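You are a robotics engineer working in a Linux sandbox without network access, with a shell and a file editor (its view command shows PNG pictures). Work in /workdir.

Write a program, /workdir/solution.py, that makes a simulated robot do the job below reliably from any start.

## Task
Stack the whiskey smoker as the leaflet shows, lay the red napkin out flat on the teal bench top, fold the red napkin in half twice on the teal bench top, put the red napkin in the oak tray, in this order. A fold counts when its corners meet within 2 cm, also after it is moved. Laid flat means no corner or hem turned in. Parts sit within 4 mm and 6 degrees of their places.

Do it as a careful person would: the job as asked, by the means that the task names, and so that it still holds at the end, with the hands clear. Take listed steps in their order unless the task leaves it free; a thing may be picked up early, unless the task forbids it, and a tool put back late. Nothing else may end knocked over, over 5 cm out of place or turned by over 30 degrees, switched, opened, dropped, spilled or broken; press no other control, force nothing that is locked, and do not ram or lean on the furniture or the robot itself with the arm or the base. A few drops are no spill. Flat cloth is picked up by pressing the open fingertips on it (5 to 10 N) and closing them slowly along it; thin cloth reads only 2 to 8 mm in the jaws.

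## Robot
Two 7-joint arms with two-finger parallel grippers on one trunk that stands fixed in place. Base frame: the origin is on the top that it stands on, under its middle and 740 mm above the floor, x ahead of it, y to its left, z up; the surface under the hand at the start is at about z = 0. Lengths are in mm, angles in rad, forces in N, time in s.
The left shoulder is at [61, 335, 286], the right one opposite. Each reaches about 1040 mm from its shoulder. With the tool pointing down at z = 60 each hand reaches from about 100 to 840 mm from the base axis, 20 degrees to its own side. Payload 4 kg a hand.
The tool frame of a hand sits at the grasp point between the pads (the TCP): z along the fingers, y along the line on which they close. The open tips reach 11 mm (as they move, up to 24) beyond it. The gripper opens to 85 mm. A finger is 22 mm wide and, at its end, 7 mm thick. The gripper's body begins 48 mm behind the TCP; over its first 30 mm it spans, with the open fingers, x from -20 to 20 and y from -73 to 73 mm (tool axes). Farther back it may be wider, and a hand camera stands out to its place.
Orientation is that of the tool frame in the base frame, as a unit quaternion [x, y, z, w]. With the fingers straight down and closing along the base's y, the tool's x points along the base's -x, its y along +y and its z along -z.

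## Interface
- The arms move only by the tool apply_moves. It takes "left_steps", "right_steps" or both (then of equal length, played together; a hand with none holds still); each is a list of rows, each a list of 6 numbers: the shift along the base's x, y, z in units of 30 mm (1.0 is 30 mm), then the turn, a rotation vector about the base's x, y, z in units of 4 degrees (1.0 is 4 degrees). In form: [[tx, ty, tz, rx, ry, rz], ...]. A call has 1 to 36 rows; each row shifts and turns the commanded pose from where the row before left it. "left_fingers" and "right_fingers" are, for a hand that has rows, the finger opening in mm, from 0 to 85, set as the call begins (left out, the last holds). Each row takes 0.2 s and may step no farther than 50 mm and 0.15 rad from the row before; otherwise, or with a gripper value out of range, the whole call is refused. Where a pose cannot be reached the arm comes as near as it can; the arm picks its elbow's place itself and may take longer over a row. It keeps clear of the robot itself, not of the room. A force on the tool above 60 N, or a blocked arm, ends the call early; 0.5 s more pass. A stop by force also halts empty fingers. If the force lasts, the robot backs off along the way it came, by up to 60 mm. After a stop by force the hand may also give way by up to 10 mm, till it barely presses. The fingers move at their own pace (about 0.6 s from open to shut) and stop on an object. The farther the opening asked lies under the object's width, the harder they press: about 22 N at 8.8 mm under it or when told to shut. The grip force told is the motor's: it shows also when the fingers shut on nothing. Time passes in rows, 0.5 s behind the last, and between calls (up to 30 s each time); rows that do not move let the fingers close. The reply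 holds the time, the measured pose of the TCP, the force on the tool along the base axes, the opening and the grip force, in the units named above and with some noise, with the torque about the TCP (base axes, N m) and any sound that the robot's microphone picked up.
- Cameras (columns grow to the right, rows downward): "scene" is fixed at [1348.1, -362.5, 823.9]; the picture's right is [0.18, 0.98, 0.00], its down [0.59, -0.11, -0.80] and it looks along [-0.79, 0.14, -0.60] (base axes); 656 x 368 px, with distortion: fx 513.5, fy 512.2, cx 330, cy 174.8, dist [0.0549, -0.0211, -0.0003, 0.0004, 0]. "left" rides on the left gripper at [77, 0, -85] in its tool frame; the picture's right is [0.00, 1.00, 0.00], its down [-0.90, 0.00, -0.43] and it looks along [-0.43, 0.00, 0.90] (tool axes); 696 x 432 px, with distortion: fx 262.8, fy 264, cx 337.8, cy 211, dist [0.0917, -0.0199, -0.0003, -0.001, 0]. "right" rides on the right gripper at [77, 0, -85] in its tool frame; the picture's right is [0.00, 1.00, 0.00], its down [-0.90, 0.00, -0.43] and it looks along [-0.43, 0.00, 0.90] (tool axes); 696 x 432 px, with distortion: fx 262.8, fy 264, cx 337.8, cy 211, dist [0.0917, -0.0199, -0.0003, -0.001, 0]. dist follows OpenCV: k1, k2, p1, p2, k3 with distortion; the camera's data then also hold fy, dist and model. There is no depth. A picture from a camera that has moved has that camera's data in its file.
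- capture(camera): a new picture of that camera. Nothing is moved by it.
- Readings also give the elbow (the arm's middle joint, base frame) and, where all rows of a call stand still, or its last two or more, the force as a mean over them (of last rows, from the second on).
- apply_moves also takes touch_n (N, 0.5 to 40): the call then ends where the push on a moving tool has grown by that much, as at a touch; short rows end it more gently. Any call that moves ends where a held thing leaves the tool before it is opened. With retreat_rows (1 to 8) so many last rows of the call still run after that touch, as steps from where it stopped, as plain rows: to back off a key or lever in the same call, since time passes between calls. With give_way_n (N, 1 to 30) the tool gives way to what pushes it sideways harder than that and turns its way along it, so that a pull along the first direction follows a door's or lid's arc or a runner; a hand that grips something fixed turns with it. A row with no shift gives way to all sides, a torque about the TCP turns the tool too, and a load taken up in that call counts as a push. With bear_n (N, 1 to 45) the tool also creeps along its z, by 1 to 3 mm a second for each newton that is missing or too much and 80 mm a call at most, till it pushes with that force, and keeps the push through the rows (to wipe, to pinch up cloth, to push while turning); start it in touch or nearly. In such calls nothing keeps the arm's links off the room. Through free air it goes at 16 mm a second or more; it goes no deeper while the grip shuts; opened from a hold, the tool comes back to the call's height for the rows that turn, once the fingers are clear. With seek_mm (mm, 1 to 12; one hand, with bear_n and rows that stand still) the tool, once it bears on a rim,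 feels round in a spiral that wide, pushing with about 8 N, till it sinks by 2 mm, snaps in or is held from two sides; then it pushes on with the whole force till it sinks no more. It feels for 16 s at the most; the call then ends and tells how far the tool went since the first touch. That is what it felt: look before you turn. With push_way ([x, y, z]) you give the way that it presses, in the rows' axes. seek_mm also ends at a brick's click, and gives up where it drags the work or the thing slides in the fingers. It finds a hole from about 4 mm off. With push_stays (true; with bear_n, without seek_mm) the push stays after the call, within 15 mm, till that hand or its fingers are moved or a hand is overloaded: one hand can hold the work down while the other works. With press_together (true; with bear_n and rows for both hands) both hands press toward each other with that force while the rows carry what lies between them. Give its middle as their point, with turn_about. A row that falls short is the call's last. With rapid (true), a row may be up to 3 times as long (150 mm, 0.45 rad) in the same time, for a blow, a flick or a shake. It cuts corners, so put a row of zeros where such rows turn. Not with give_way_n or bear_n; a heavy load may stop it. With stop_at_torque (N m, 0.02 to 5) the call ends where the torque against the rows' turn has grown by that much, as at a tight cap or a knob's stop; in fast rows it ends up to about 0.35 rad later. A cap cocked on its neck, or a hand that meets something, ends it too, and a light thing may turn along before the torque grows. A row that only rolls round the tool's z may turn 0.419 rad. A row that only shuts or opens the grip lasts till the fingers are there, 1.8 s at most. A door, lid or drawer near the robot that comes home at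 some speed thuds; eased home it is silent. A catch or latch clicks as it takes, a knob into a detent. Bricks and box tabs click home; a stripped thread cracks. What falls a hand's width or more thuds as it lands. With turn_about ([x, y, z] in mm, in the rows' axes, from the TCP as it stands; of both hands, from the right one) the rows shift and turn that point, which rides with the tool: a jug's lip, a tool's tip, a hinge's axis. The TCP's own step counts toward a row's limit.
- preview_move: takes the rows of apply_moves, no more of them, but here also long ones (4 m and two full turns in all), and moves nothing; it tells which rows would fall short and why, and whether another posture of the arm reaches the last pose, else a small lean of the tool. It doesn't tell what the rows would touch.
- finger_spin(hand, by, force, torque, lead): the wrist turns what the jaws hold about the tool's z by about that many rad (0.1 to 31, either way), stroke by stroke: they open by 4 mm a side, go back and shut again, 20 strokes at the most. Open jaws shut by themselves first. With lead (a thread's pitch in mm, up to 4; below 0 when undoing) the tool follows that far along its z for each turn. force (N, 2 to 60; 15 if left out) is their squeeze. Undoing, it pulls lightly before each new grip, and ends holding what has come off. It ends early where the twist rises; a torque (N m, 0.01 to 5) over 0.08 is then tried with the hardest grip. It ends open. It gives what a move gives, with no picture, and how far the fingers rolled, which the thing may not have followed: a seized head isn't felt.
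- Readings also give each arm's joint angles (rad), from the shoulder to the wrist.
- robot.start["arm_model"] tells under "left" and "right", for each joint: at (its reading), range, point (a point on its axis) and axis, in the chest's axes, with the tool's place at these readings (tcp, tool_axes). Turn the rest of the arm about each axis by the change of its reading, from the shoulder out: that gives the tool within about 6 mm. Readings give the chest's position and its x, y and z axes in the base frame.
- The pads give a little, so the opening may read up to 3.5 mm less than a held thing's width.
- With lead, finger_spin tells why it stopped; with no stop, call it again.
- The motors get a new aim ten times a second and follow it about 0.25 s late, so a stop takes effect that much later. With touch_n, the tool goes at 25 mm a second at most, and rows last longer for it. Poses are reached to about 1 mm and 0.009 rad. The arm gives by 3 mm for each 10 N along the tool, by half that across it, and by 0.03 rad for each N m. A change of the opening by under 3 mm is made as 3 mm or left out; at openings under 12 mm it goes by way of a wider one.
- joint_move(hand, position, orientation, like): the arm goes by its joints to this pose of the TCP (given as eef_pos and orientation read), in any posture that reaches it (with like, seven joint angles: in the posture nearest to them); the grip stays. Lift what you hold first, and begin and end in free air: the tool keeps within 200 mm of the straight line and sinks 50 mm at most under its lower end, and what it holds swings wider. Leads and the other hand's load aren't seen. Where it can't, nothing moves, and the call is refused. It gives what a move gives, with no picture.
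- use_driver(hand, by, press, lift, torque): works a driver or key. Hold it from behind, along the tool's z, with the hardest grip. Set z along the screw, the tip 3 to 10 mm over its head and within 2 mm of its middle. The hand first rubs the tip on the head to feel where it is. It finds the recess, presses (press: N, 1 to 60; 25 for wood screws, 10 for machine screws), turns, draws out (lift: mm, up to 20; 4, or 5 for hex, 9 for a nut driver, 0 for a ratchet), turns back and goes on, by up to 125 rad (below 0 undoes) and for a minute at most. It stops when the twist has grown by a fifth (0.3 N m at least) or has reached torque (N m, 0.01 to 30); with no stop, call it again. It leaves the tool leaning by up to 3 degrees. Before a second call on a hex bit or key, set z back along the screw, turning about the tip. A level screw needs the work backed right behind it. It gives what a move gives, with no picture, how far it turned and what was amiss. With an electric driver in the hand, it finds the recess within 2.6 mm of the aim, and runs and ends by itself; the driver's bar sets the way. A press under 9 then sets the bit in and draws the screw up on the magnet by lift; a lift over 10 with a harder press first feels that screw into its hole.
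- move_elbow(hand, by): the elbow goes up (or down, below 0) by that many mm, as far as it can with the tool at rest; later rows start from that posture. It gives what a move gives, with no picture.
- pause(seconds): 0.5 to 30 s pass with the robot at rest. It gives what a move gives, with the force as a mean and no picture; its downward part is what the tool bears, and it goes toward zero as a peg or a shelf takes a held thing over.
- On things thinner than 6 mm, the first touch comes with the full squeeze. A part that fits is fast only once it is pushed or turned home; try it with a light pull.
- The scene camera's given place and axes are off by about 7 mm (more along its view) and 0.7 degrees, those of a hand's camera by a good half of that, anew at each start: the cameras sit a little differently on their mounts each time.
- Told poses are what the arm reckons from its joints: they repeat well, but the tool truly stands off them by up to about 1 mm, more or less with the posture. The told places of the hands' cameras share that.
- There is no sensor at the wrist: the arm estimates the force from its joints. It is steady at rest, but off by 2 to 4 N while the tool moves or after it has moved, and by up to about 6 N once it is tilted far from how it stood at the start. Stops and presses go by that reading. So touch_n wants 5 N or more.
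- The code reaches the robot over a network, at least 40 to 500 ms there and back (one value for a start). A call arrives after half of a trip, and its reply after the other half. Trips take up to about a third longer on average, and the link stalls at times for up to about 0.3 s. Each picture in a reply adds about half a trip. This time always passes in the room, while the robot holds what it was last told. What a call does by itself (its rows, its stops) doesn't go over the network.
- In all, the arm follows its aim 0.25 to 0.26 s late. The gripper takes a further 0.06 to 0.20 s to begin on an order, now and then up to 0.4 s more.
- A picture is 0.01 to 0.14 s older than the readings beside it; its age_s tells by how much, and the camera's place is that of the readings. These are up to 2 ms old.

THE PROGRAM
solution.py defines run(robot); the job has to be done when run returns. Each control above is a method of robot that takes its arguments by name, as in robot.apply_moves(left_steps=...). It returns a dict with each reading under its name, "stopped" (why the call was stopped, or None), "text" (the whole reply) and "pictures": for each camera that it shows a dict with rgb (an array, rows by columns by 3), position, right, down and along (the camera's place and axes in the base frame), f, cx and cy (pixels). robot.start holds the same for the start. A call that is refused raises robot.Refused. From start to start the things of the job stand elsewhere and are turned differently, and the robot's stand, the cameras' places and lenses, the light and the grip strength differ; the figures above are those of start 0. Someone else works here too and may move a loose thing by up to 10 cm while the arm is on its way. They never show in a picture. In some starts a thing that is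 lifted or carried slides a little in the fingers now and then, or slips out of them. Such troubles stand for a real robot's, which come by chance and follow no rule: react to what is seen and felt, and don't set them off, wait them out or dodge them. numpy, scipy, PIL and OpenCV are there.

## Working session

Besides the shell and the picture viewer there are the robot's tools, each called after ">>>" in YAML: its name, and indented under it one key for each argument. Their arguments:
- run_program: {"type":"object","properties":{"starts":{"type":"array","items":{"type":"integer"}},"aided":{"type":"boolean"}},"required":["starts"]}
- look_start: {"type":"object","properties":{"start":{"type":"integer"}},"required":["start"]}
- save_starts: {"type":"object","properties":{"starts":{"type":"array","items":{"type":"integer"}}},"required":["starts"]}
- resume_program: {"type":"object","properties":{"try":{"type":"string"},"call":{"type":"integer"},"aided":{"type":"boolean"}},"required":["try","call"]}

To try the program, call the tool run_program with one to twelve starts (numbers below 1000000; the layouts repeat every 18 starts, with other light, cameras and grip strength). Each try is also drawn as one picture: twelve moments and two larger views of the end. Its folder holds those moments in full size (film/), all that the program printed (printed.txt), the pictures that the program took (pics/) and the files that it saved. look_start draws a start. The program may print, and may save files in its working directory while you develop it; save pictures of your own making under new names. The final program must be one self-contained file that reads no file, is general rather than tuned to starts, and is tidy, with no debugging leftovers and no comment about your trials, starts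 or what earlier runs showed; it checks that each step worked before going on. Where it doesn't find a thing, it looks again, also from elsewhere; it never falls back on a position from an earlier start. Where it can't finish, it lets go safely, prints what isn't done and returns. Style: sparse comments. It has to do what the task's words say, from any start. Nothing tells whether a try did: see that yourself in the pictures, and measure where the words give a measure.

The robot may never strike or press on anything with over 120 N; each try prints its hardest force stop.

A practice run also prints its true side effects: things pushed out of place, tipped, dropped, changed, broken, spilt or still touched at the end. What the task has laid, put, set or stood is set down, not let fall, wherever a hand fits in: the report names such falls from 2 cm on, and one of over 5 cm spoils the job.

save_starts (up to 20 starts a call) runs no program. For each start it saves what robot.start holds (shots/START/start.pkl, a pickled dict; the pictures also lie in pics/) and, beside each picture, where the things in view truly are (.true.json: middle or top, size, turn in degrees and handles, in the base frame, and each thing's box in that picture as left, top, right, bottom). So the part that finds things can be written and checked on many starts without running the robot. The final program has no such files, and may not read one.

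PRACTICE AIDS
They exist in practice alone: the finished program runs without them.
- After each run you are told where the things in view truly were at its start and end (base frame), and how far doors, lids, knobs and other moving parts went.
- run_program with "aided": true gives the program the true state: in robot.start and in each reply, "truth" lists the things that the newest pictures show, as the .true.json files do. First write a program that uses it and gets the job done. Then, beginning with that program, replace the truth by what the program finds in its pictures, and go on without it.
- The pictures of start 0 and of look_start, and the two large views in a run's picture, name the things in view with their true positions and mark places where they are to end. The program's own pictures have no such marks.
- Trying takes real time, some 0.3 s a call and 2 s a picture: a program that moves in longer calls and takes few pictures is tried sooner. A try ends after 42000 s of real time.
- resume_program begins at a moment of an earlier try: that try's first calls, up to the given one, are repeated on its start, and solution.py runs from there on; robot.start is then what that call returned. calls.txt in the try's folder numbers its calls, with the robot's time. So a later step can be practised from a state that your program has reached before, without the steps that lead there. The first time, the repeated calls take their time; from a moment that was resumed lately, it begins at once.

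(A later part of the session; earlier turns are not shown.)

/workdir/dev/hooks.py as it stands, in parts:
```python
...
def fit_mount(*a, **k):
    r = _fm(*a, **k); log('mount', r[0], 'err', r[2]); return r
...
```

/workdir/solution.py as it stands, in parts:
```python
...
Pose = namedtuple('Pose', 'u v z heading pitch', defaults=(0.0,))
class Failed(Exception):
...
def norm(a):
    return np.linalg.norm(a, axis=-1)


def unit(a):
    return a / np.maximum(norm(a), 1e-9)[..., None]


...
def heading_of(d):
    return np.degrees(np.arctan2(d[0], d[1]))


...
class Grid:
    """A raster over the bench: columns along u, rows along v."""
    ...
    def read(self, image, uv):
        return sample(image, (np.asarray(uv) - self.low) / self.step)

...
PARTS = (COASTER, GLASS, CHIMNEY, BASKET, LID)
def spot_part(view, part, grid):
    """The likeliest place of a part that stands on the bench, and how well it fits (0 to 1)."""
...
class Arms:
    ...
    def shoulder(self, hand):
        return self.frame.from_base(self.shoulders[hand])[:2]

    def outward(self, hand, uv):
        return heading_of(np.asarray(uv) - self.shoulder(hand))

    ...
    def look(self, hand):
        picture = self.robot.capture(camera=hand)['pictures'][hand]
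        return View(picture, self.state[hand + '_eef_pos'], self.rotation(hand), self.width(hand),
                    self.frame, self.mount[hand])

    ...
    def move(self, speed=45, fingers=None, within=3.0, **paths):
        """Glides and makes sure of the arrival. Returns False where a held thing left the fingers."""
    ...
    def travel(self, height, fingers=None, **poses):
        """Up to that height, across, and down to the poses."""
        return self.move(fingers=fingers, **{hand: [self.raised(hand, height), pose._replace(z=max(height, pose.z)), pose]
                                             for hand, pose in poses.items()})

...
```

```bash
cd /workdir; cat src/a_core.py src/b_parts.py
```

```text
"""Stack the whiskey smoker, lay the napkin flat, fold it twice and put it in the tray.

Work is planned in bench coordinates (mm): u along the bench's front edge, v toward
that edge, z up. A hand's heading is where its camera looks: 0 along +v, 90 along +u.
"""
from collections import namedtuple

import cv2
import numpy as np
from scipy import ndimage
from scipy.optimize import least_squares
from scipy.spatial.transform import Rotation

TRAY_SIDE, TRAY_RIM, TRAY_FLOOR = 245, 25, 6
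SIDE, HALF = 340, 170
HANDS = ('left', 'right')
MIRROR = {'left': -1, 'right': 1}
DOWN = Rotation.from_quat([0, 1, 0, 0])
Pose = namedtuple('Pose', 'u v z heading pitch', defaults=(0.0,))


class Failed(Exception):
    pass


def norm(a):
    return np.linalg.norm(a, axis=-1)


def unit(a):
    return a / np.maximum(norm(a), 1e-9)[..., None]


def way(heading):
    return np.stack([np.sin(np.radians(heading)), np.cos(np.radians(heading))], -1)


def heading_of(d):
    return np.degrees(np.arctan2(d[0], d[1]))


def wrap(angle):
    return (angle + 180) % 360 - 180


def at_height(uv, z):
    uv = np.asarray(uv, float)
    return np.concatenate([uv, np.broadcast_to(z, uv.shape[:-1])[..., None]], -1)


def tip_reach(opening):
    """How far the fingertips stand beyond the TCP."""
    return np.sqrt(57.15 ** 2 - (opening / 2 - 5.3) ** 2) - 32.4


class Frame:
    def __init__(self, origin=(0, 0), yaw=0.0):
        self.origin, self.yaw = at_height(origin, 0), yaw
        c, s = np.cos(np.radians(yaw)), np.sin(np.radians(yaw))
        self.axes = np.array([[-s, c, 0], [c, s, 0], [0, 0, 1]])

    def to_base(self, p):
        return np.asarray(p, float) @ self.axes + self.origin

    def from_base(self, p):
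        return (np.asarray(p, float) - self.origin) @ self.axes.T

    def rotation(self, heading, pitch=0.0):
        return Rotation.from_euler('ZY', [self.yaw + heading, pitch], degrees=True) * DOWN


class Grid:
    """A raster over the bench: columns along u, rows along v."""

    def __init__(self, low, high, step):
        self.low, self.step = np.array(low, float), step
        self.uv = np.stack(np.meshgrid(np.arange(low[0], high[0], step), np.arange(low[1], high[1], step)), -1)
        self.shape = self.uv.shape[:2]

    def place(self, pixel):
        return self.low + np.asarray(pixel, float) * self.step

    def read(self, image, uv):
        return sample(image, (np.asarray(uv) - self.low) / self.step)

    def shifted(self, image, offset):
        move = np.float32([[1, 0, -offset[0] / self.step], [0, 1, -offset[1] / self.step]])
        return cv2.warpAffine(np.float32(image), move, self.shape[::-1])

    def disc(self, radius):
        n = 2 * int(round(radius / self.step)) + 1
        return cv2.getStructuringElement(cv2.MORPH_ELLIPSE, (n, n))

    def grow(self, mask, radius):
        return (cv2.dilate if radius > 0 else cv2.erode)(np.uint8(mask), self.disc(abs(radius))) > 0

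    def ring_mean(self, image, inner, outer):
        n = int(outer / self.step) + 1
        r = np.hypot(*np.mgrid[-n:n + 1, -n:n + 1]) * self.step
        kernel = np.float32((r >= inner) & (r <= outer))
        return cv2.filter2D(np.float32(image), -1, kernel / kernel.sum(), borderType=cv2.BORDER_CONSTANT)


def sample(image, pixels, method=cv2.INTER_LINEAR):
    pixels = np.float32(np.clip(pixels, -9, 9999))
    flat = pixels.reshape(-1, pixels.shape[-2] if pixels.ndim > 1 else 1, 2)
    out = cv2.remap(np.float32(image), flat[..., 0], flat[..., 1], method)
    return out.reshape(pixels.shape[:-1] + image.shape[2:])


def largest(mask):
    labels, n = ndimage.label(mask)
    if n == 0:
        return np.zeros(mask.shape, bool)
    return labels == 1 + np.argmax(np.bincount(labels.ravel())[1:])


def outline(mask):
    found = cv2.findContours(np.uint8(mask), cv2.RETR_EXTERNAL, cv2.CHAIN_APPROX_NONE)[0]
    return max(found, key=len)[:, 0]


class View:
    """A picture of a hand's camera, with the measured error of its mount taken out."""

    def __init__(self, picture, tcp, rotation, opening, frame, mount):
        self.picture, self.tcp, self.rotation, self.frame = picture, np.array(tcp), rotation, frame
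        self.rgb = np.float32(picture['rgb']) + 6
        self.lens = np.array([[picture['f'], 0, picture['cx']], [0, picture['fy'], picture['cy']], [0, 0, 1.0]])
        self.remount(mount)
        self.free = np.ones(self.rgb.shape[:2], np.uint8)
        tip, half = tip_reach(opening), opening / 2
        for side in (-1, 1):
            finger = [(x, side * y, z) for x, y, z in (
                (13, half - 2, tip + 2), (13, half + 9, tip + 2), (-13, half - 2, tip + 2), (-13, half + 9, tip + 2),
                (-13, half - 2, tip - 40), (15, half + 16, tip - 38))]
            link = [(x, side * y, z) for x in (-20, 21) for y, z in (
                (half - 2, tip - 36), (half + 26, tip - 38), (76, -62), (0, -52), (0, -75))]
            for points in (finger, link):
                pixels = self.project(frame.from_base(self.tcp + rotation.apply(points)))
                cv2.fillConvexPoly(self.free, cv2.convexHull(np.int32(np.clip(pixels, -3000, 3000))), 0)
        self.free = cv2.erode(self.free, np.ones((11, 11), np.uint8), borderValue=0)

    def remount(self, mount):
        self.position = self.picture['position'] + self.rotation.apply(mount[:3])
        turn = Rotation.from_rotvec(self.rotation.apply(np.radians(mount[3:])))
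        self.axes = turn.apply([self.picture[k] for k in ('right', 'down', 'along')])

    @property
    def eye(self):
        return self.frame.from_base(self.position)

    def project(self, points):
        d = (self.frame.to_base(points) - self.position) @ self.axes.T
        x, y = np.moveaxis(d[..., :2] / np.maximum(d[..., 2:], 1e-3), -1, 0)
        k1, k2, p1, p2, k3 = self.picture['dist']
        r2 = np.minimum(x * x + y * y, 3.0)
        s = 1 + r2 * (k1 + r2 * (k2 + r2 * k3))
        x, y = x * s + 2 * p1 * x * y + p2 * (r2 + 2 * x * x), y * s + p1 * (r2 + 2 * y * y) + 2 * p2 * x * y
        return np.stack([x, y], -1) * self.lens.diagonal()[:2] + self.lens[:2, 2]

    def hit(self, pixels, z):
        """Where the rays of these pixels meet the level z."""
        xy = cv2.undistortPoints(np.float64(pixels).reshape(-1, 1, 2), self.lens, np.float64(self.picture['dist']))
        rays = at_height(xy[:, 0], 1) @ self.axes @ self.frame.axes.T
        eye = self.eye
        return (eye[:2] + rays[:, :2] * ((z - eye[2]) / rays[:, 2])[:, None]).reshape(np.shape(pixels))

    def colours(self, uv, z):
        """Colours at these places, and whether the camera has a free view of them."""
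        pixels = self.project(at_height(uv, z))
        return np.maximum(sample(self.rgb, pixels, cv2.INTER_CUBIC), 1), sample(self.free, pixels) > 0.99


def greenness(rgb):
    return (rgb[..., 1] - rgb[..., 0]) / (rgb[..., 1] + rgb[..., 0])


def yellowness(rgb):
    return (rgb[..., 1] - rgb[..., 2]) / (rgb[..., 1] + rgb[..., 2])


def tints(rgb, seen):
    """Greenness and yellowness, both counted from the bench top's."""
    rgb = cv2.GaussianBlur(rgb, (0, 0), 0.8)
    green, yellow = greenness(rgb), yellowness(rgb)
    top = seen & (green > 0.04) & (yellow < 0.15)
    if top.sum() < 50:
        return green - 0.12, yellow - 0.06
    return green - np.percentile(green[top], 35), yellow - np.median(yellow[top])


def is_teal(green, yellow):
    return (green > -0.06) & (yellow < 0.09)


# An edge is a circle on top of a wall; seat is the height of the part's foot in the stack.
Edge = namedtuple('Edge', 'kind radius top bottom')
Part = namedtuple('Part', 'name radius height seat grip_width grip_tips edges')
COASTER = Part('slate coaster', 58, 18, 0, 0, 0, (Edge('rim', 58, 16, 0), Edge('hole', 28.2, 18, 18)))
GLASS = Part('tasting glass', 30, 66, 11, 58, 30, (Edge('ring', 28, 66, 66),))
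CHIMNEY = Part('smoker chimney', 31, 36, 69, 42, 18,
               (Edge('hole', 12.5, 36, 36), Edge('rim', 21, 36, 36), Edge('rim', 31, 14, 8)))
BASKET = Part('chip basket', 15, 24, 91, 30, 15.5, (Edge('rim', 15, 24, 24),))
LID = Part('smoker lid', 22, 32, 105, 18, 20, (Edge('rim', 9, 32, 32), Edge('rim', 22, 15, 0)))
PARTS = (COASTER, GLASS, CHIMNEY, BASKET, LID)


def spot_part(view, part, grid):
    """The likeliest place of a part that stands on the bench, and how well it fits (0 to 1)."""
    rgb, seen = view.colours(grid.uv, {GLASS: 66, BASKET: 24}.get(part, 16))
    green, yellow = tints(rgb, seen)
    teal = is_teal(green, yellow) & seen
    r = part.radius
    if part is GLASS:
        light = np.log(cv2.GaussianBlur(rgb[..., 0], (0, 0), 0.6))
        ridge = [grid.shifted(light, d * 28) - np.maximum(grid.shifted(light, d * 22), grid.shifted(light, d * 34))
                 for d in way(np.arange(0, 360, 15))]
        score = np.mean(np.clip(np.array(ridge) / 0.05, -0.5, 1), 0)
        score *= (grid.ring_mean(teal, 36, 48) > 0.5) & (grid.ring_mean(seen & (green > -0.14), 0, 24) > 0.85)
    else:
        if part is COASTER:
            own = (green > -0.24) & (yellow < 0.025)
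        else:
            own = (green > -0.42) & (yellow > (-0.04 if part is BASKET else 0.035))
        own &= seen & ~teal
        score = grid.ring_mean(own, 0.45 * r, 0.9 * r) + grid.ring_mean(teal, r + 4, r + 11) - 1
        if part is BASKET:
            score -= grid.ring_mean(~teal, r + 2, r + 6)
    best = np.unravel_index(np.argmax(score), grid.shape)
    return grid.uv[best], score[best]


def edge_strength(view, centre, edge, heights, directions, offsets):
    """Strength of an edge along each direction, at each offset from its radius."""
    span = 2.6 if edge.kind == 'ring' else 0.7
    radii = edge.radius + offsets[:, None] + np.array([-span, 0, span])
    rgb, seen = view.colours(centre + directions[:, None] * radii.ravel()[:, None], heights[:, None])
    inner, middle, outer = np.moveaxis(np.log(rgb).reshape(len(directions), len(offsets), 3, 3), 2, 0)
    step = outer - inner
    if edge.kind == 'ring':
        strength = (middle - (inner + outer) / 2 - 0.25 * np.abs(step))[..., 0]
    elif edge.kind == 'hole':
        strength = step.mean(-1)
    else:
        strength = norm(step @ np.array([[1.5, -1.5, 0], [0, 0.7, -0.7], [0.25, 0.1, 0]]).T)
    return strength * seen.all(1)[:, None]


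def fit_part(view, part, guess, foot=0.0, reach=6.0, scales=(1.0,)):
    """The exact place of a part near guess, and the share of its edges that agree."""
    around = way(np.arange(0, 360, 5))
    centre, eye = np.array(guess, float), view.eye
    for span, step in ((reach, 0.5), (2.0, 0.25)):
        offsets = np.arange(-1.5 * span - 6, 1.5 * span + 6.01, 0.25)
        rays, radii, strengths = [], [], []
        for edge in part.edges:
            points = centre + around * edge.radius
            heights = foot + np.where(((eye[:2] - points) * around).sum(1) > 0, edge.bottom, edge.top)
            shown = np.ones(len(around), bool)
            for other in part.edges:
                if other.top > edge.top + 3:
                    rise = (foot + other.top - heights) / (eye[2] - heights)
                    shown &= norm(points + (eye[:2] - points) * rise[:, None] - centre) > other.radius + 2
            rays.append(around[shown])
            radii.append(np.full(shown.sum(), edge.radius))
            strengths.append(edge_strength(view, centre, edge, heights[shown], around[shown], offsets))
        rays, radii, strengths = np.concatenate(rays), np.concatenate(radii), np.concatenate(strengths)
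        rows = np.arange(len(rays))
        votes = strengths / (np.abs(strengths).max(1, keepdims=True) + 0.04)
        shifts = Grid((-span, -span), (span + 0.01, span + 0.01), step).uv.reshape(-1, 2)
        trials = np.concatenate([at_height(shifts, scale - 1) for scale in scales])
        slopes = np.c_[rays, radii]
        index = np.int32(np.round((trials @ slopes.T - offsets[0]) / 0.25))
        best = trials[np.argmax(votes[rows, index].sum(1))]
        start, centre = centre, centre + best[:2]
    peaks = np.where(np.abs(offsets - (slopes @ best)[:, None]) <= 1.5, strengths, -1).argmax(1)
    before, top, after = (strengths[rows, peaks + k] for k in (-1, 0, 1))
    good = (top > 0.025) & (top >= before) & (top >= after)
    if good.sum() < 12:
        return centre, 0.0
    found = offsets[peaks] + 0.125 * (before - after) / np.minimum(before - 2 * top + after, -1e-6)
    fit = least_squares(lambda x: np.r_[slopes[good] @ x - found[good], 10 * (x[2] - best[2])], best,
                        loss='cauchy', f_scale=0.4)
    return start + fit.x[:2], np.sum(np.abs(fit.fun[:-1]) < 0.8) / len(rays)


def fit_mount(views, places, known=False):
    """The error of a camera's mount (mm and degrees, tool axes), from parts seen from several sides."""
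    mount = np.zeros(6)
    parts = list(places)
    centres = np.array([places[p] for p in parts])
    for rough in (True, False):
        sights = []
        for view in views:
            view.remount(mount)
            for i, part in enumerate(parts):
                if norm(view.eye[:2] - centres[i]) < 1.1 * (view.eye[2] - part.height):
                    if rough:
                        around = Grid(centres[i] - part.radius - 50, centres[i] + part.radius + 50, 2.0)
                        guess, score = spot_part(view, part, around)
                        if score < 0.55 or norm(guess - centres[i]) > 35:
                            continue
                        centre, share = fit_part(view, part, guess, reach=10, scales=np.arange(0.92, 1.09, 0.02))
                    else:
                        centre, share = fit_part(view, part, centres[i], reach=3)
                    if share > 0.5:
                        sights.append((view, i, view.project(at_height(centre, part.height))))

        def misses(x):
            for view in views:
                view.remount(x[:6])
            found = x[6:].reshape(-1, 2)
            off = [(view.hit(pixel, parts[i].height) - found[i]) * 200 / (view.eye[2] - parts[i].height + 50)
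                   for view, i, pixel in sights]
            return np.r_[np.ravel(off), x[:3] / 25, x[3:6] / 2, (found - centres).ravel() / (2 if known else 200)]

        fit = least_squares(misses, np.r_[mount, centres.ravel()], loss='soft_l1', f_scale=0.3, x_scale='jac')
        mount, centres = fit.x[:6], fit.x[6:].reshape(-1, 2)
    error = np.percentile(np.abs(fit.fun[:2 * len(sights)]), 80) if len(sights) >= 4 else np.inf
    return mount, dict(zip(parts, centres)), error
```

```bash
cd /workdir; cat src/c_arms.py src/d_stack.py
```

```text
class Arms:
    """Moves and looks, in bench coordinates."""

    def __init__(self, robot):
        self.robot, self.state, self.frame = robot, robot.start, Frame()
        self.mount = {hand: np.zeros(6) for hand in HANDS}
        chest = np.array(robot.start['chest position'])
        self.shoulders = {hand: chest + robot.start['arm_model'][hand]['point'][1] for hand in HANDS}

    def shoulder(self, hand):
        return self.frame.from_base(self.shoulders[hand])[:2]

    def outward(self, hand, uv):
        return heading_of(np.asarray(uv) - self.shoulder(hand))

    def unwound(self, hand, pose):
        """The wrist cannot turn through the heading that points straight away from the shoulder."""
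        outward = self.outward(hand, pose[:2])
        return pose._replace(heading=outward + (pose.heading - outward) % 360)

    def can_head(self, hand, uv, heading, margin=25):
        return abs(wrap(heading - self.outward(hand, uv))) > margin

    def rotation(self, hand):
        return Rotation.from_quat(self.state[hand + '_orientation'])

    def pose(self, hand):
        yaw, pitch, _ = (self.rotation(hand) * DOWN.inv()).as_euler('ZYX', degrees=True)
        pose = Pose(*self.frame.from_base(self.state[hand + '_eef_pos']), yaw - self.frame.yaw, pitch)
        pose = self.unwound(hand, pose)
        wound = np.degrees(self.state[hand + '_joint angles'][6]) * MIRROR[hand]
        slip = wound + 180 - (pose.heading - self.outward(hand, pose[:2]))
        return pose._replace(heading=pose.heading + 360 * round(slip / 360))

    def width(self, hand):
        return self.state[hand + '_width']

    def look(self, hand):
        picture = self.robot.capture(camera=hand)['pictures'][hand]
        return View(picture, self.state[hand + '_eef_pos'], self.rotation(hand), self.width(hand),
                    self.frame, self.mount[hand])

    def play(self, rows, fingers=None, **options):
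        for first in range(0, len(next(iter(rows.values()))), 36):
            steps = {hand + '_steps': np.array(rows[hand][first:first + 36], float).tolist() for hand in rows}
            steps.update({hand + '_fingers': float(w) for hand, w in (fingers or {}).items() if first == 0})
            self.state = self.robot.apply_moves(**steps, **options)
            if self.state['stopped']:
                break
        return self.state['stopped']

    def rest(self, hands, rows=2, opening=None, **options):
        fingers = None if opening is None else {hand: opening for hand in hands}
        return self.play({hand: np.zeros((rows, 6)) for hand in hands}, fingers, **options)

    def glide(self, paths, speed=45, fingers=None, settle=0, **options):
        """Both hands pass through their poses in step. Returns why they were stopped, if they were."""
        now = {hand: self.pose(hand) for hand in paths}
        turned = {hand: self.rotation(hand) for hand in paths}
        rows = {hand: [] for hand in paths}
        for i in range(max(map(len, paths.values()))):
            aims = {hand: self.unwound(hand, path[min(i, len(path) - 1)]) for hand, path in paths.items()}
            spans = {hand: np.subtract(aims[hand], now[hand]) for hand in paths}
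            count = int(max(max(norm(s[:3]) / speed, norm(s[3:]) / 8) for s in spans.values())) + 1
            for hand, span in spans.items():
                shift = span[:3] @ self.frame.axes / count
                for k in range(1, count + 1):
                    rotation = self.frame.rotation(*(now[hand][3:] + span[3:] * k / count))
                    turn = (rotation * turned[hand].inv()).as_rotvec(degrees=True)
                    turn *= min(1, 8.5 / max(norm(turn), 1e-9))
                    turned[hand] = Rotation.from_rotvec(turn, degrees=True) * turned[hand]
                    rows[hand].append(np.r_[shift / 30, turn / 4])
            now = aims
        return self.play({hand: rows[hand] + [np.zeros(6)] * settle for hand in rows}, fingers, **options)

    def miss(self, hand, pose):
        now = self.pose(hand)
        return max(norm(np.subtract(now[:3], pose[:3])), abs(wrap(now.heading - pose.heading)) / 2)

    def move(self, speed=45, fingers=None, within=3.0, **paths):
        """Glides and makes sure of the arrival. Returns False where a held thing left the fingers."""
        paths = {hand: [path] if isinstance(path, Pose) else list(path) for hand, path in paths.items()}
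        for _ in range(4):
            stopped = self.glide(paths, speed, fingers, settle=int(within < 1))
            if stopped and 'left the tool' in stopped:
                return False
            if stopped:
                raise Failed('an arm was stopped on its way: ' + stopped)
            paths, fingers = {hand: path[-1:] for hand, path in paths.items()}, None
            if all(self.miss(hand, path[0]) <= within for hand, path in paths.items()):
                return True
        if any(self.miss(hand, path[0]) > 12 for hand, path in paths.items()):
            raise Failed('a pose is out of reach')
        return True

    def raised(self, hand, z):
        pose = self.pose(hand)
        return pose._replace(z=max(z, pose.z))

    def travel(self, height, fingers=None, **poses):
        """Up to that height, across, and down to the poses."""
        return self.move(fingers=fingers, **{hand: [self.raised(hand, height), pose._replace(z=max(height, pose.z)), pose]
                                             for hand, pose in poses.items()})

    def take_posture(self, hand, pose):
        """Goes to a pose with the elbow up and the wrist unwound."""
        pose = self.unwound(hand, pose)
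        outward = self.outward(hand, pose[:2])
        swing, wrist = np.radians([outward + self.frame.yaw, pose.heading - outward - 180]) * MIRROR[hand]
        try:
            self.state = self.robot.joint_move(
                hand=hand, position=self.frame.to_base(pose[:3]).tolist(),
                orientation=self.frame.rotation(pose.heading, pose.pitch).as_quat().tolist(),
                like=[float(swing), 0.5, 0.0, 1.1, 0.0, 1.5, float(wrist)])
        except self.robot.Refused:
            self.move(**{hand: pose})
            self.state = self.robot.move_elbow(hand=hand, by=200)


def is_red(green, yellow):
    return (green < -0.3) & (yellow < 0.06 - 0.15 * green - 0.05)


def find_front_edge(views, frame):
    """The bench's long edge beyond the work, as a frame whose v = 0 lies on it."""
    grid = Grid((-1000, -200), (700, 1100), 3.0)
    teal, other = np.zeros((2,) + grid.shape, bool)
    for view in views:
        rgb, seen = view.colours(grid.uv, 0)
        mask = is_teal(*tints(rgb, seen))
        teal |= seen & mask
        other |= seen & ~mask
    top = largest(grid.grow(grid.grow(teal, -9), 9))
    points = outline(top)
    corners = grid.place(cv2.approxPolyDP(cv2.convexHull(points), 4, True)[:, 0])
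    points = grid.place(points[grid.grow(other & ~teal, 6)[points[:, 1], points[:, 0]]])
    middle, best = grid.uv[top].mean(0), np.zeros((0, 2))
    for a, b in zip(corners, np.roll(corners, 1, 0)):
        normal = unit(np.array([b[1] - a[1], a[0] - b[0]]))
        on_edge = points[np.abs((points - a) @ normal) < 12]
        if ((a - middle) @ normal) * (middle @ normal) > 0 and len(on_edge) > len(best):
            best = on_edge
    if len(best) < 100:
        return None
    line = cv2.fitLine(np.float32(best), cv2.DIST_HUBER, 0, 0.01, 0.01).ravel()
    normal = np.array([line[1], -line[0]]) * np.sign((line[2:] - middle) @ [line[1], -line[0]])
    return Frame(frame.to_base(at_height(line[2:] + 1.5 * normal, 0))[:2], frame.yaw + heading_of(normal))


def find_tray(view, grid):
    """Corners of the tray's rim."""
    rgb, seen = view.colours(grid.uv, TRAY_RIM)
    green, yellow = tints(rgb, seen)
    wood = seen & ~is_teal(green, yellow) & ~is_red(green, yellow) & (yellow > 0.0)
    labels, count = ndimage.label(ndimage.binary_fill_holes(grid.grow(grid.grow(wood, -4), 4)))
    for i in 1 + np.nonzero(np.bincount(labels.ravel())[1:] * grid.step ** 2 > 0.6 * TRAY_SIDE ** 2)[0]:
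        box = cv2.minAreaRect(np.float32(grid.uv[grid.grow(grid.grow(labels == i, -30), 30)]))
        if np.all(np.abs(np.array(box[1]) - TRAY_SIDE) < 20):
            return np.float64(cv2.boxPoints((box[0], (TRAY_SIDE, TRAY_SIDE), box[2])))
    return None


def hand_shape(opening):
    """Points on the outside of the gripper and its camera, in tool axes."""
    tip, half = tip_reach(opening), opening / 2
    points = [(x * a, y * b, z) for a in (-1, 0, 1) for b in (-1, 1) for x, y, z in (
        (11, half + 8, tip), (12, half + 15, tip - 36), (20, max(half + 31, 55), -30), (20, max(half + 31, 62), -70))]
    points += [(*d * 47, z) for d in way(np.arange(0, 360, 30)) for z in (-78, -140, -220)]
    points += [(x, y, z) for x in (60, 82, 105) for y in (-30, 0, 30) for z in (-66, -110)]
    return np.array(points, float)


class Bench:
    """What stands where."""

    def __init__(self, arms):
        self.arms = arms
        self.places, self.stacked = {}, [COASTER]
        self.front = self.tray = self.back = None

    def room(self, pose, opening, skip=()):
        """The least gap between a hand at this pose and the parts and the leaflet."""
        frame = self.arms.frame
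        points = pose[:3] + frame.rotation(pose.heading, pose.pitch).apply(hand_shape(opening)) @ frame.axes.T
        gap = np.min(points[:, 1] - np.interp(points[:, 0], *self.back) + 0.45 * points[:, 2])
        for part in PARTS:
            if part not in skip:
                stacked = part in self.stacked
                beside = norm(points[:, :2] - self.places[COASTER if stacked else part]) - part.radius
                gap = min(gap, np.maximum(beside, points[:, 2] - part.height - part.seat * stacked).min())
        return gap

    def find_back(self, view):
        """For each u, how far forward the leaflet and other tall things stand."""
        grid = Grid((-600, -500), (170, -60), 2.0)
        rgb, seen = view.colours(grid.uv, 0)
        green, yellow = tints(rgb, seen)
        taken = seen & ~is_teal(green, yellow) & ~grid.grow(largest(seen & is_red(green, yellow)), 14)
        for part, place in self.places.items():
            for z in (0, part.height / 2, part.height):
                taken &= norm(grid.uv - view.hit(view.project(at_height(place, z)), 0)) > part.radius + 10
        taken = grid.grow(largest(grid.grow(taken, -8)), 12) & taken
        reach = np.where(taken, grid.uv[..., 1], -500).max(0)
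        self.back = grid.uv[0, :, 0], ndimage.maximum_filter1d(reach, 11)

    def survey(self):
        arms = self.arms
        arms.glide({hand: [arms.raised(hand, 380)] for hand in HANDS}, fingers=dict(left=85, right=85))
        arms.take_posture('left', Pose(80, 300, 400, 45))
        arms.take_posture('right', Pose(-290, 590, 400, 45))
        grid = Grid((-750, 150), (250, 950), 2.0)
        views, best = [], {}
        for pose in (Pose(-290, 590, 400, 45), Pose(-300, 520, 380, 45, 12), Pose(-400, 600, 380, 45, 5),
                     Pose(-200, 620, 360, 45), Pose(-300, 450, 380, 45, 12)):
            arms.move(right=pose)
            views.append(arms.look('right'))
            for part in PARTS:
                place, score = spot_part(views[-1], part, grid)
                share = fit_part(views[-1], part, place, reach=10, scales=(0.96, 1, 1.04))[1]
                if score > 0.55 and share > 0.3 and score > best.get(part, 0):
                    self.places[part], best[part] = place, score
            if len(self.places) == len(PARTS) and len(views) > 1:
                break
        else:
            raise Failed('not found: ' + ', '.join(part.name for part in PARTS if part not in self.places))
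        self.calibrate(views[0])
        views[1].remount(arms.mount['right'])
        self.settle_frame(views[0])
        views[1].frame = arms.frame
        self.find_back(views[1])

    def calibrate(self, overview):
        arms = self.arms
        views = [overview]
        for attempt in range(3):
            at = self.places[COASTER]
            for heading, z in ((70, 230), (70, 130), (170, 130), (260, 130)):
                arms.move(right=Pose(*at, z + 15 * attempt, arms.outward('right', at) + heading))
                views.append(arms.look('right'))
            mount, places, error = fit_mount(views, self.places)
            if error < 0.45:
                break
            arms.travel(300, right=Pose(*at, 380, arms.outward('right', at) + 180))
            views = [arms.look('right')]
            for part in PARTS:
                self.places[part] = spot_part(views[0], part, Grid(self.places[part] - 200, self.places[part] + 200, 2.0))[0]
        else:
            raise Failed('the right camera could not be calibrated')
        arms.mount['right'], self.places = mount, places
        overview.remount(mount)
        at = places[COASTER]
        toward = unit(arms.shoulder('left') - at)
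        arms.travel(330, right=Pose(*(at - 170 * toward), 330, arms.outward('right', at) + 180, 15))
        views = []
        for attempt in range(3):
            for gap, z in ((170, 330), (150, 220)):
                spot = at + toward * max(gap, norm(arms.shoulder('left') - at) - 660)
                arms.move(left=Pose(*spot, z + 25 * attempt, heading_of(toward) - 75))
                views.append(arms.look('left'))
            mount, _, error = fit_mount(views[-2:], places, known=True)
            if error < 1.0:
                break
        else:
            raise Failed('the left camera could not be calibrated')
        arms.mount['left'] = mount

    def settle_frame(self, overview):
        """Finds the front edge and the tray, and puts the origin where the napkin will lie flat."""
        arms, old = self.arms, self.arms.frame
        for shift in ((0, 0), (-60, 60), (60, 30)):
            arms.travel(330, left=Pose(110 + shift[0], 270 + shift[1], 400, 45, 5))
            view = arms.look('left')
            frame = find_front_edge([overview, view], old)
            if frame is not None:
                view.frame = frame
                tray = find_tray(view, Grid((-700, -600), (900, -8), 2.0))
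                view.frame = old
                if tray is not None:
                    break
        else:
            raise Failed('the bench or the tray was not found')
        origin = np.array([tray[:, 0].min() - 28 - HALF, -HALF - 12])
        arms.frame = Frame(frame.to_base(at_height(origin, 0))[:2], frame.yaw)
        self.tray, self.front = tray - origin, -origin[1]
        self.places = {part: arms.frame.from_base(old.to_base(at_height(place, 0)))[:2]
                       for part, place in self.places.items()}


class Stacker:
    hand = 'right'

    def __init__(self, arms, bench):
        self.arms, self.bench = arms, bench

    def stance(self, part, uv, foot, prefer=None):
        """The pose that grips a part there with the most room around the hand."""
        arms = self.arms
        outward = arms.outward(self.hand, uv)
        pitch = np.degrees(np.arcsin(np.clip((norm(uv - arms.shoulder(self.hand)) - 630) / 310, 0, 0.4)))
        if prefer is not None:
            pitch = prefer.pitch
        z = foot + part.grip_tips + tip_reach(part.grip_width) * np.cos(np.radians(pitch)) + 0.19 * pitch
        skip = [part] + (self.bench.stacked if foot else [])
        poses = [Pose(*uv, z, outward + 180 + turn, pitch) for turn in range(-120, 121, 15)]
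        return max(poses, key=lambda pose: min(self.bench.room(pose, self.opening(part), skip), 18)
                   - abs(pose.heading - outward - 180) / (30 if pitch < 3 else 8))

    @staticmethod
    def opening(part):
        return min(part.grip_width + 22, 85)

    def search(self, part):
        """Looks for a loose part from higher up, and from several sides if need be."""
        arms, last = self.arms, self.bench.places[part]
        for turn, z in ((180, 300), (90, 380), (270, 380)):
            spot = last + unit(arms.shoulder(self.hand) - last) * max(0, norm(last - arms.shoulder(self.hand)) - 560)
            arms.travel(200, right=Pose(*spot, z, arms.outward(self.hand, spot) + turn, 8), fingers={self.hand: 85})
            view = arms.look(self.hand)
            grid = Grid(last - z, last + z, 2.0)
            place, score = spot_part(view, part, grid)
            place, share = fit_part(view, part, place, reach=10)
            if score > 0.55 and share > 0.45:
                self.bench.places[part] = place
                return
        raise Failed(f'the {part.name} was not found')

    def measure_top(self, prefer):
        """Where the stack's uppermost part has its axis."""
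        arms, bench = self.arms, self.bench
        top = bench.stacked[-1]
        for attempt in range(3):
            at = bench.places[COASTER]
            heading = arms.outward(self.hand, at) + 180 + (0, 50, -50)[attempt]
            arms.travel(top.seat + top.height + 70, right=Pose(*at, top.seat + top.height + 75, heading, prefer))
            view = arms.look(self.hand)
            base, share = fit_part(view, COASTER._replace(edges=COASTER.edges[:1]), at, reach=8)
            if share > 0.35:
                centre, share = fit_part(view, top, base, top.seat, reach=5)
                bench.places[COASTER] = base
                if share > 0.45:
                    return centre
            else:
                self.search(COASTER)
        return None

    def pick(self, part):
        arms, bench = self.arms, self.bench
        clear = max(p.height + p.seat * (p in bench.stacked) for p in PARTS) + 50
        for _ in range(5):
            pose = self.stance(part, bench.places[part], 0)
            arms.travel(clear, right=pose._replace(z=part.height + 65), fingers={self.hand: self.opening(part)})
            place, share = fit_part(arms.look(self.hand), part, bench.places[part])
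            if share < 0.5:
                self.search(part)
                continue
            bench.places[part] = place
            pose = pose._replace(u=place[0], v=place[1])
            arms.move(right=pose._replace(z=part.height + 32))
            if arms.glide({self.hand: [pose]}, 10, touch_n=9) and arms.pose(self.hand).z > pose.z + 3:
                continue
            arms.move(right=pose, within=0.5)
            arms.rest([self.hand], 3, max(part.grip_width - 12, 0))
            if abs(arms.width(self.hand) - part.grip_width) < 4:
                held = arms.pose(self.hand)
                along = way(held.heading)
                return held, along * ((place - held[:2]) @ along)
            arms.rest([self.hand], 2, self.opening(part))
        raise Failed(f'the {part.name} could not be picked up')

    def set_down(self, part, pose, entry):
        """Lowers the held part to pose; where it lands on a rim up to entry higher, feels for the seat."""
        arms = self.arms
        arms.move(right=pose._replace(z=pose.z + entry + 6), within=0.4)
        for _ in range(3):
            stopped = arms.glide({self.hand: [pose._replace(z=pose.z - 4)]}, 4, touch_n=7)
            if not stopped or arms.pose(self.hand).z < pose.z + 2.5:
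                break
            if entry and arms.pose(self.hand).z < pose.z + entry + 4:
                arms.rest([self.hand], 2, bear_n=8, seek_mm=5, push_way=[0, 0, -1])
                break

    def make_room(self):
        """Slides the coaster, by the glass in it, out of the napkin's way."""
        arms, bench = self.arms, self.bench
        at, pose = bench.places[COASTER], arms.pose(self.hand)
        loose = [p for p in PARTS if p not in bench.stacked and p is not GLASS]
        best, best_cost = at, np.inf
        for aim in Grid((-HALF - 190, -80), (-HALF - 110, bench.front - 72), 8.0).uv.reshape(-1, 2):
            line = np.linspace(at, aim, 20)[4:]
            gap = min(norm(line - bench.places[p]).min() - p.radius - COASTER.radius for p in loose)
            stay = min(norm(aim - bench.places[p]) - p.radius - COASTER.radius for p in loose)
            cost = 0.2 * norm(aim - at) + max(aim[0] + HALF + 160, 0) + 20 * max(10 - gap, 0) + max(45 - stay, 0)
            if cost < best_cost:
                best, best_cost = aim, cost
        if at[0] > -HALF - 135:
            shift = best - at
            arms.glide({self.hand: [pose._replace(u=pose.u + shift[0], v=pose.v + shift[1], z=pose.z + 0.5)]}, 10)
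            back = unit(shift) * 1.5
            pose = arms.pose(self.hand)
            arms.move(right=pose._replace(u=pose.u - back[0], v=pose.v - back[1]))
            bench.places[COASTER] = np.array(arms.pose(self.hand)[:2])

    def add(self, part):
        arms, bench = self.arms, self.bench
        under = bench.stacked[-1]
        entry = under.seat + under.height - part.seat
        for _ in range(4):
            pitch = self.stance(part, bench.places[part], 0).pitch
            aim = self.measure_top(pitch)
            if aim is None:
                raise Failed(f'the {under.name} is not in its place')
            held, offset = self.pick(part)
            pose = self.stance(part, aim, part.seat, held)
            offset = way(pose.heading) * (offset @ way(held.heading))
            pose = pose._replace(u=aim[0] - offset[0], v=aim[1] - offset[1], z=held.z + part.seat)
            height = held.z + max(part.seat + entry + 14, 50)
            if arms.travel(height, right=pose._replace(z=height)) and arms.width(self.hand) > part.grip_width - 4:
                self.set_down(part, pose, entry)
                if part is GLASS and arms.pose(self.hand).z < pose.z + 2.5:
                    self.make_room()
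                arms.rest([self.hand], 2, self.opening(part))
                bench.stacked.append(part)
                centre = self.measure_top(0)
                if centre is not None and norm(centre - bench.places[COASTER]) < 3.2:
                    return
                bench.stacked.pop()
            self.search(part)
        raise Failed(f'the {part.name} could not be seated')

    def run(self):
        for part in PARTS[1:]:
            self.add(part)
```

```bash
cd /workdir; cat dev/x1.py dev/hooks.py dev/off.py dev/m.py
```

```text
def run(robot):
    arms = Arms(robot)
    bench = Bench(arms)
    bench.survey()
    log('origin', Frame((318, -177), 45).from_base(arms.frame.origin), arms.frame.yaw, 'tray', bench.tray)
    Stacker(arms, bench).run()
    print('stacked')
    arms.move(right=arms.raised('right', 300))
    pickle.dump(dict(mount=arms.mount, frame=(arms.frame.origin[:2], arms.frame.yaw), places={p.name: v for p, v in bench.places.items()}, front=bench.front, tray=bench.tray, back=bench.back), open('setup.pkl', 'wb'))


import pickle, time, traceback, sys, os
_log = open('log.txt', 'w', buffering=1)
def log(*a):
    print(*[np.round(x, 1).tolist() if isinstance(x, (np.ndarray, tuple)) else round(float(x), 2) if isinstance(x, (float, np.floating)) else x for x in a], file=_log)
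_A = []
_count = [0]
class Counting:
    def __init__(s, r): s._r = r; s.start = r.start; s.Refused = r.Refused; s.truth = r.start.get('truth', [])
    def __getattr__(s, n):
        f = getattr(s._r, n)
        def g(**k):
            _count[0] += 1
            out = f(**k)
            if out.get('pictures'): s.truth = out.get('truth', [])
            if n != 'capture':
                a = _A[0] if _A else None
                if a is not None and n != 'preview_move':
                    keep = a.state; a.state = out
                    hs = [h for h in HANDS if h + '_steps' in k or k.get('hand') == h]
                    log(' #%d t%.0f' % (_count[0], out['time']), ' '.join('%s(%.1f %.1f %.1f h%.0f p%.0f) w%.1f g%.0f Fz%.0f' % (h[0], *a.pose(h), out[h + '_width'], out[h + '_gripper_force'], out[h + '_ft_force'][2]) for h in hs), {x: k[x] for x in k if x in ('touch_n', 'bear_n', 'seek_mm')} or '', (out['stopped'] or '')[:110])
                    if 'seek_mm' in k: log(out['text'][:400])
                    a.state = keep
            return out
        return g
_init = Arms.__init__
def _i(s, r): _init(s, r); _A.append(s)
Arms.__init__ = _i
_look = Arms.look
_n = [0]
def _l(s, hand):
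    v = _look(s, hand); _n[0] += 1; v.index = _n[0]
    d = dict(v.picture); d['rgb'] = cv2.imencode('.png', d['rgb'])[1]
    pickle.dump(dict(picture=d, tcp=v.tcp, quat=v.rotation.as_quat(), width=s.width(hand), frame=(s.frame.origin[:2], s.frame.yaw), mount=s.mount[hand], truth=s.robot.truth, hand=hand), open('v%03d.pkl' % _n[0], 'wb'))
    log('  look', hand, 'v%03d' % _n[0], sys._getframe(1).f_code.co_name)
    return v
Arms.look = _l
def trace(cls, *names):
    for name in names:
        def make(f, name):
            def g(s, *a, **k):
                log('>', name, *[x.name if isinstance(x, Part) else x for x in a if not isinstance(x, (View, list, dict))])
                r = f(s, *a, **k)
                if r is not None: log('<', name, r if isinstance(r, (np.ndarray, bool, str, float)) else '')
                return r
            return g
        setattr(cls, name, make(getattr(cls, name), name))
trace(Stacker, 'add', 'pick', 'search', 'measure_top', 'set_down', 'make_room')
_fm = fit_mount
def fit_mount(*a, **k):
    r = _fm(*a, **k); log('mount', r[0], 'err', r[2]); return r
_run = run
def run(robot):
    try:
        _run(Counting(robot))
    except Exception:
        log(traceback.format_exc()); print(traceback.format_exc()[-150:])
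import sys, pickle, glob, time
sys.path.insert(0, '/workdir/dev')
for f in sorted(glob.glob('/workdir/src/[a-f]_*.py')): exec(open(f).read())
from m import montage
OLD = Frame((318, -177), 45)
def old_view(path, frame=OLD, mount=np.zeros(6)):
    d = pickle.load(open(path, 'rb')); h = list(d['pictures'])[0]
    return View(d['pictures'][h], d[h + '_eef_pos'], Rotation.from_quat(d[h + '_orientation']), d[h + '_width'], frame, mount)
def rdir(run): return (glob.glob(f'/workdir/runs/{run}') or glob.glob(f'/workdir/runs/{run}_*'))[0]
def load(run, n):
    d = pickle.load(open(f'{rdir(run)}/v{n:03d}.pkl', 'rb')); p = d['picture']; p['rgb'] = cv2.imdecode(p['rgb'], 1)
    v = View(p, d['tcp'], Rotation.from_quat(d['quat']), d['width'], Frame(*d['frame']), d['mount']); v.truth = {t['name']: t for t in d['truth']}; v.hand = d['hand']
    return v
def bgr(rgb): return np.uint8(np.clip(rgb[..., ::-1] - 6, 0, 255)).copy()
"""montage: m.py cols scale run/name[:crop] ..."""
import sys, pickle, numpy as np, cv2, glob, os
def load(spec):
    run, n = spec.split('/')
    d = (glob.glob(f'/workdir/runs/{run}') or glob.glob(f'/workdir/runs/{run}_*'))[0] if run != 'view' else '/workdir/view'
    for ext in ('.png', '.jpg'):
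        if os.path.exists(f'{d}/{n}{ext}'): return cv2.imread(f'{d}/{n}{ext}')
    if os.path.exists(f'{d}/{n}.pkl'):
        p = pickle.load(open(f'{d}/{n}.pkl', 'rb'))
        if 'picture' in p: return cv2.imdecode(p['picture']['rgb'], 1)[:, :, ::-1].copy()
        return (list(p['pictures'].values())[0] if 'pictures' in p else p)['rgb'][:, :, ::-1].copy()
    return cv2.imread(sorted(glob.glob(f'{d}/pics/{n}*.png') + glob.glob(f'{d}/{n}*.png') + glob.glob(f'{d}/{n}*.jpg'))[0])
def montage(ims, cols, W, H, names=None, out='/workdir/view/a.png'):
    o = np.zeros((H * ((len(ims) + cols - 1) // cols), W * cols, 3), np.uint8)
    for i, im in enumerate(ims):
        s = min(W / im.shape[1], H / im.shape[0]); im = cv2.resize(im, None, fx=s, fy=s, interpolation=cv2.INTER_AREA if s < 1 else cv2.INTER_CUBIC)[:H, :W].copy()
        if names: cv2.putText(im, str(names[i]), (4, 14), 0, 0.5, (0, 255, 255), 1)
        o[i // cols * H:i // cols * H + im.shape[0], i % cols * W:i % cols * W + im.shape[1]] = im
    cv2.imwrite(out, o)
if __name__ == '__main__':
    cols = int(sys.argv[1]); W, H = map(int, sys.argv[2].split('x')); ims = []
    for n in sys.argv[3:]:
        crop = None
        if ':' in n: n, crop = n.split(':'); crop = list(map(int, crop.split(',')))
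        im = load(n); ims.append(im[crop[1]:crop[3], crop[0]:crop[2]] if crop else im)
    montage(ims, cols, W, H, [n.split(':')[0].replace('_start', 's') for n in sys.argv[3:]])
```

```bash
cd /workdir; cat runs/021_start1/log.txt | head -60; ls runs/021_start1; python3 dev/m.py 3 520x323 021_start1/v001 021_start1/v002 021_start1/v003 021_start1/v004 021_start1/v005 021_start1/v006 021_start1/v007 021_start1/v008 021_start1/v009
```

```text
 #1 t1 l(35.7 458.2 380.1 h0 p-0) w85.2 g0 Fz0 r(-292.0 354.9 379.9 h360 p0) w85.2 g0 Fz-2  
 #2 t5 l(80.2 299.7 400.5 h45 p0) w85.2 g0 Fz0  
 #3 t20 r(-289.7 589.6 399.4 h45 p0) w85.2 g0 Fz-1  
 #4 t21 r(-290.1 590.8 399.9 h45 p-0) w85.2 g0 Fz0  
  look right v001 survey
 #6 t23 r(-300.1 519.6 380.6 h45 p12) w85.2 g0 Fz0  
  look right v002 survey
 #8 t27 r(-234.4 652.3 229.8 h79 p-0) w85.2 g0 Fz-1  
  look right v003 calibrate
 #10 t29 r(-233.1 652.0 130.8 h79 p-0) w85.2 g0 Fz2  
  look right v004 calibrate
 #12 t33 r(-234.9 651.6 128.9 h179 p0) w85.2 g0 Fz-1  
  look right v005 calibrate
 #14 t37 r(-234.3 652.1 130.3 h269 p0) w85.2 g0 Fz-1  
  look right v006 calibrate
mount [-6.4, 1.5, 7.1, -0.0, -0.1, -0.3] err 0.19
 #16 t43 r(-343.9 779.5 330.3 h190 p15) w85.2 g0 Fz-0  
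 #17 t47 l(-110.1 532.5 329.0 h61 p-0) w85.2 g0 Fz1  
  look left v007 calibrate
 #19 t49 l(-118.9 542.9 220.7 h61 p-0) w85.2 g0 Fz-0  
  look left v008 calibrate
mount [2.1, 0.2, -1.4, -0.2, -0.1, -0.2] err inf
 #21 t53 l(-111.5 533.7 326.2 h62 p0) w85.2 g0 Fz-2  
 #22 t54 l(-109.5 532.5 334.2 h61 p0) w85.2 g0 Fz-2  
 #23 t56 l(-109.0 531.3 337.6 h62 p0) w85.2 g0 Fz-2  
 #24 t57 l(-108.9 531.2 338.3 h62 p0) w85.2 g0 Fz-2  
Traceback (most recent call last):
  File "solution.py", line 822, in run
    _run(Counting(robot))
    ~~~~^^^^^^^^^^^^^^^^^
  File "solution.py", line 761, in run
    bench.survey()
    ~~~~~~~~~~~~^^
  File "solution.py", line 549, in survey
    self.calibrate(views[0])
    ~~~~~~~~~~~~~~^^^^^^^^^^
  File "solution.py", line 581, in calibrate
    arms.move(left=Pose(*spot, z + 25 * attempt, heading_of(toward) - 75))
    ~~~~~~~~~^^^^^^^^^^^^^^^^^^^^^^^^^^^^^^^^^^^^^^^^^^^^^^^^^^^^^^^^^^^^^
  File "solution.py", line 416, in move
    raise Failed('a pose is out of reach')
<run_path>.Failed: a pose is out of reach

calls.txt
film
film.png
log.txt
pics
printed.txt
solution.py
v001.pkl
v002.pkl
v003.pkl
v004.pkl
v005.pkl
v006.pkl
v007.pkl
v008.pklTraceback (most recent call last):
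  File "/workdir/dev/m.py", line 25, in <module>
    im = load(n); ims.append(im[crop[1]:crop[3], crop[0]:crop[2]] if crop else im)
  File "/workdir/dev/m.py", line 12, in load
    return cv2.imread(sorted(glob.glob(f'{d}/pics/{n}*.png') + glob.glob(f'{d}/{n}*.png') + glob.glob(f'{d}/{n}*.jpg'))[0])
                      ~~~~~~~~~~~~~~~~~~~~~~~~~~~~~~~~~~~~~~~~~~~~~~~~~~~~~~~~~~~~~~~~~~~~~~~~~~~~~~~~~~~~~~~~~~~~~~~~~^^^
IndexError: list index out of range
```

View /workdir/view/a.png

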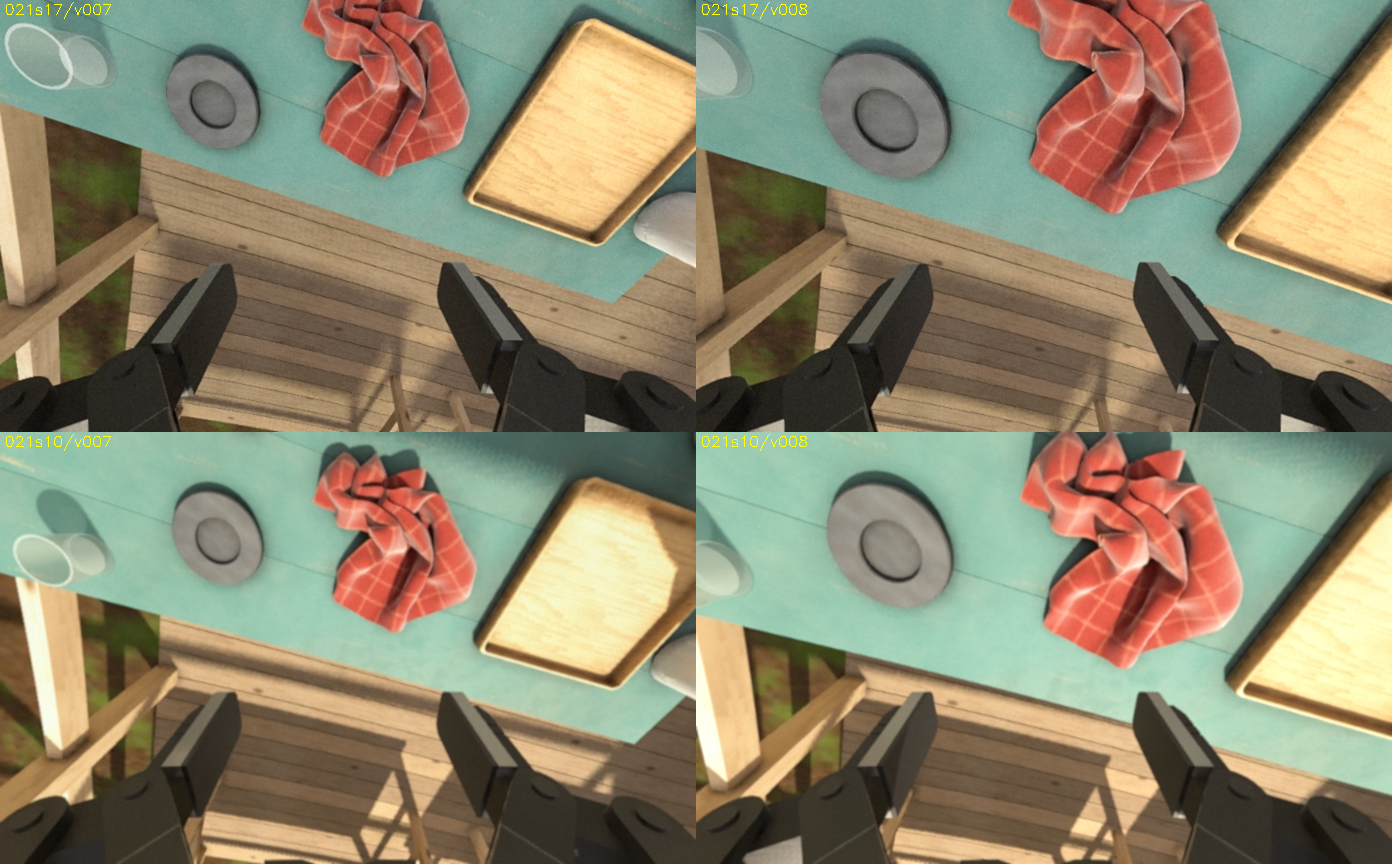

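View /workdir/start0/pics/000_scene.png

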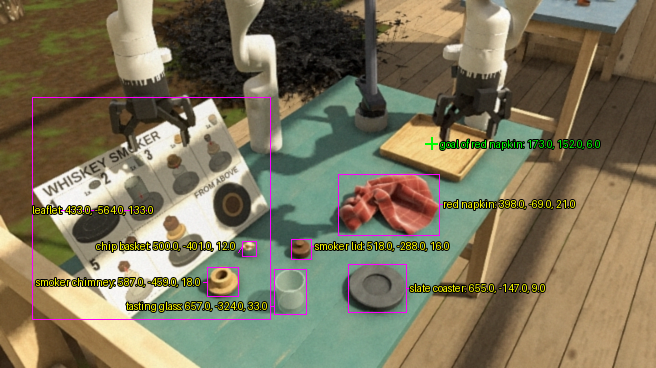

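```bash
cd /workdir; python3 - <<'E'
s=open('src/d_stack.py').read()
old=s[s.index("        toward = unit(arms.shoulder('left') - at)"):s.index("        arms.mount['left'] = mount")]
new='''        toward = unit(arms.shoulder('left') - at)
        aside = at - 200 * toward + 170 * unit(arms.shoulder('right') - at)
        arms.travel(340, right=Pose(*aside, 340, arms.outward('right', aside) + 180))
        short = max(norm(arms.shoulder('left') - at) - 770, 0)
        for attempt in range(3):
            views = []
            for gap, z, turn, pitch in ((150, 220, -70, 0), (110, 280, 0, 20), (90, 130, 0, 15), (150, 200, 60, 0)):
                spot = at + toward * (gap + short + 15 * attempt)
                arms.move(left=Pose(*spot, z, heading_of(toward) + turn, pitch))
                views.append(arms.look('left'))
            mount, _, error = fit_mount(views, places, known=True)
            if error < 1.0:
                break
            for part in PARTS:
                place, score = spot_part(views[1], part, Grid(places[part] - 170, places[part] + 170, 2.0))
                if score > 0.55 and norm(place - places[part]) > 25:
                    places[part] = place
        else:
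            raise Failed('the left camera could not be calibrated')
'''
s=s.replace(old,new)
open('src/d_stack.py','w').write(s)
E
cat > dev/build.sh <<'E'
#!/bin/bash
# build.sh xN : dev build
cd /workdir; cat src/[a-e]_*.py dev/$1.py dev/hooks.py > solution.py; python3 -m py_compile solution.py && echo built
E
chmod +x dev/build.sh; dev/build.sh x1
```

```text
built
```

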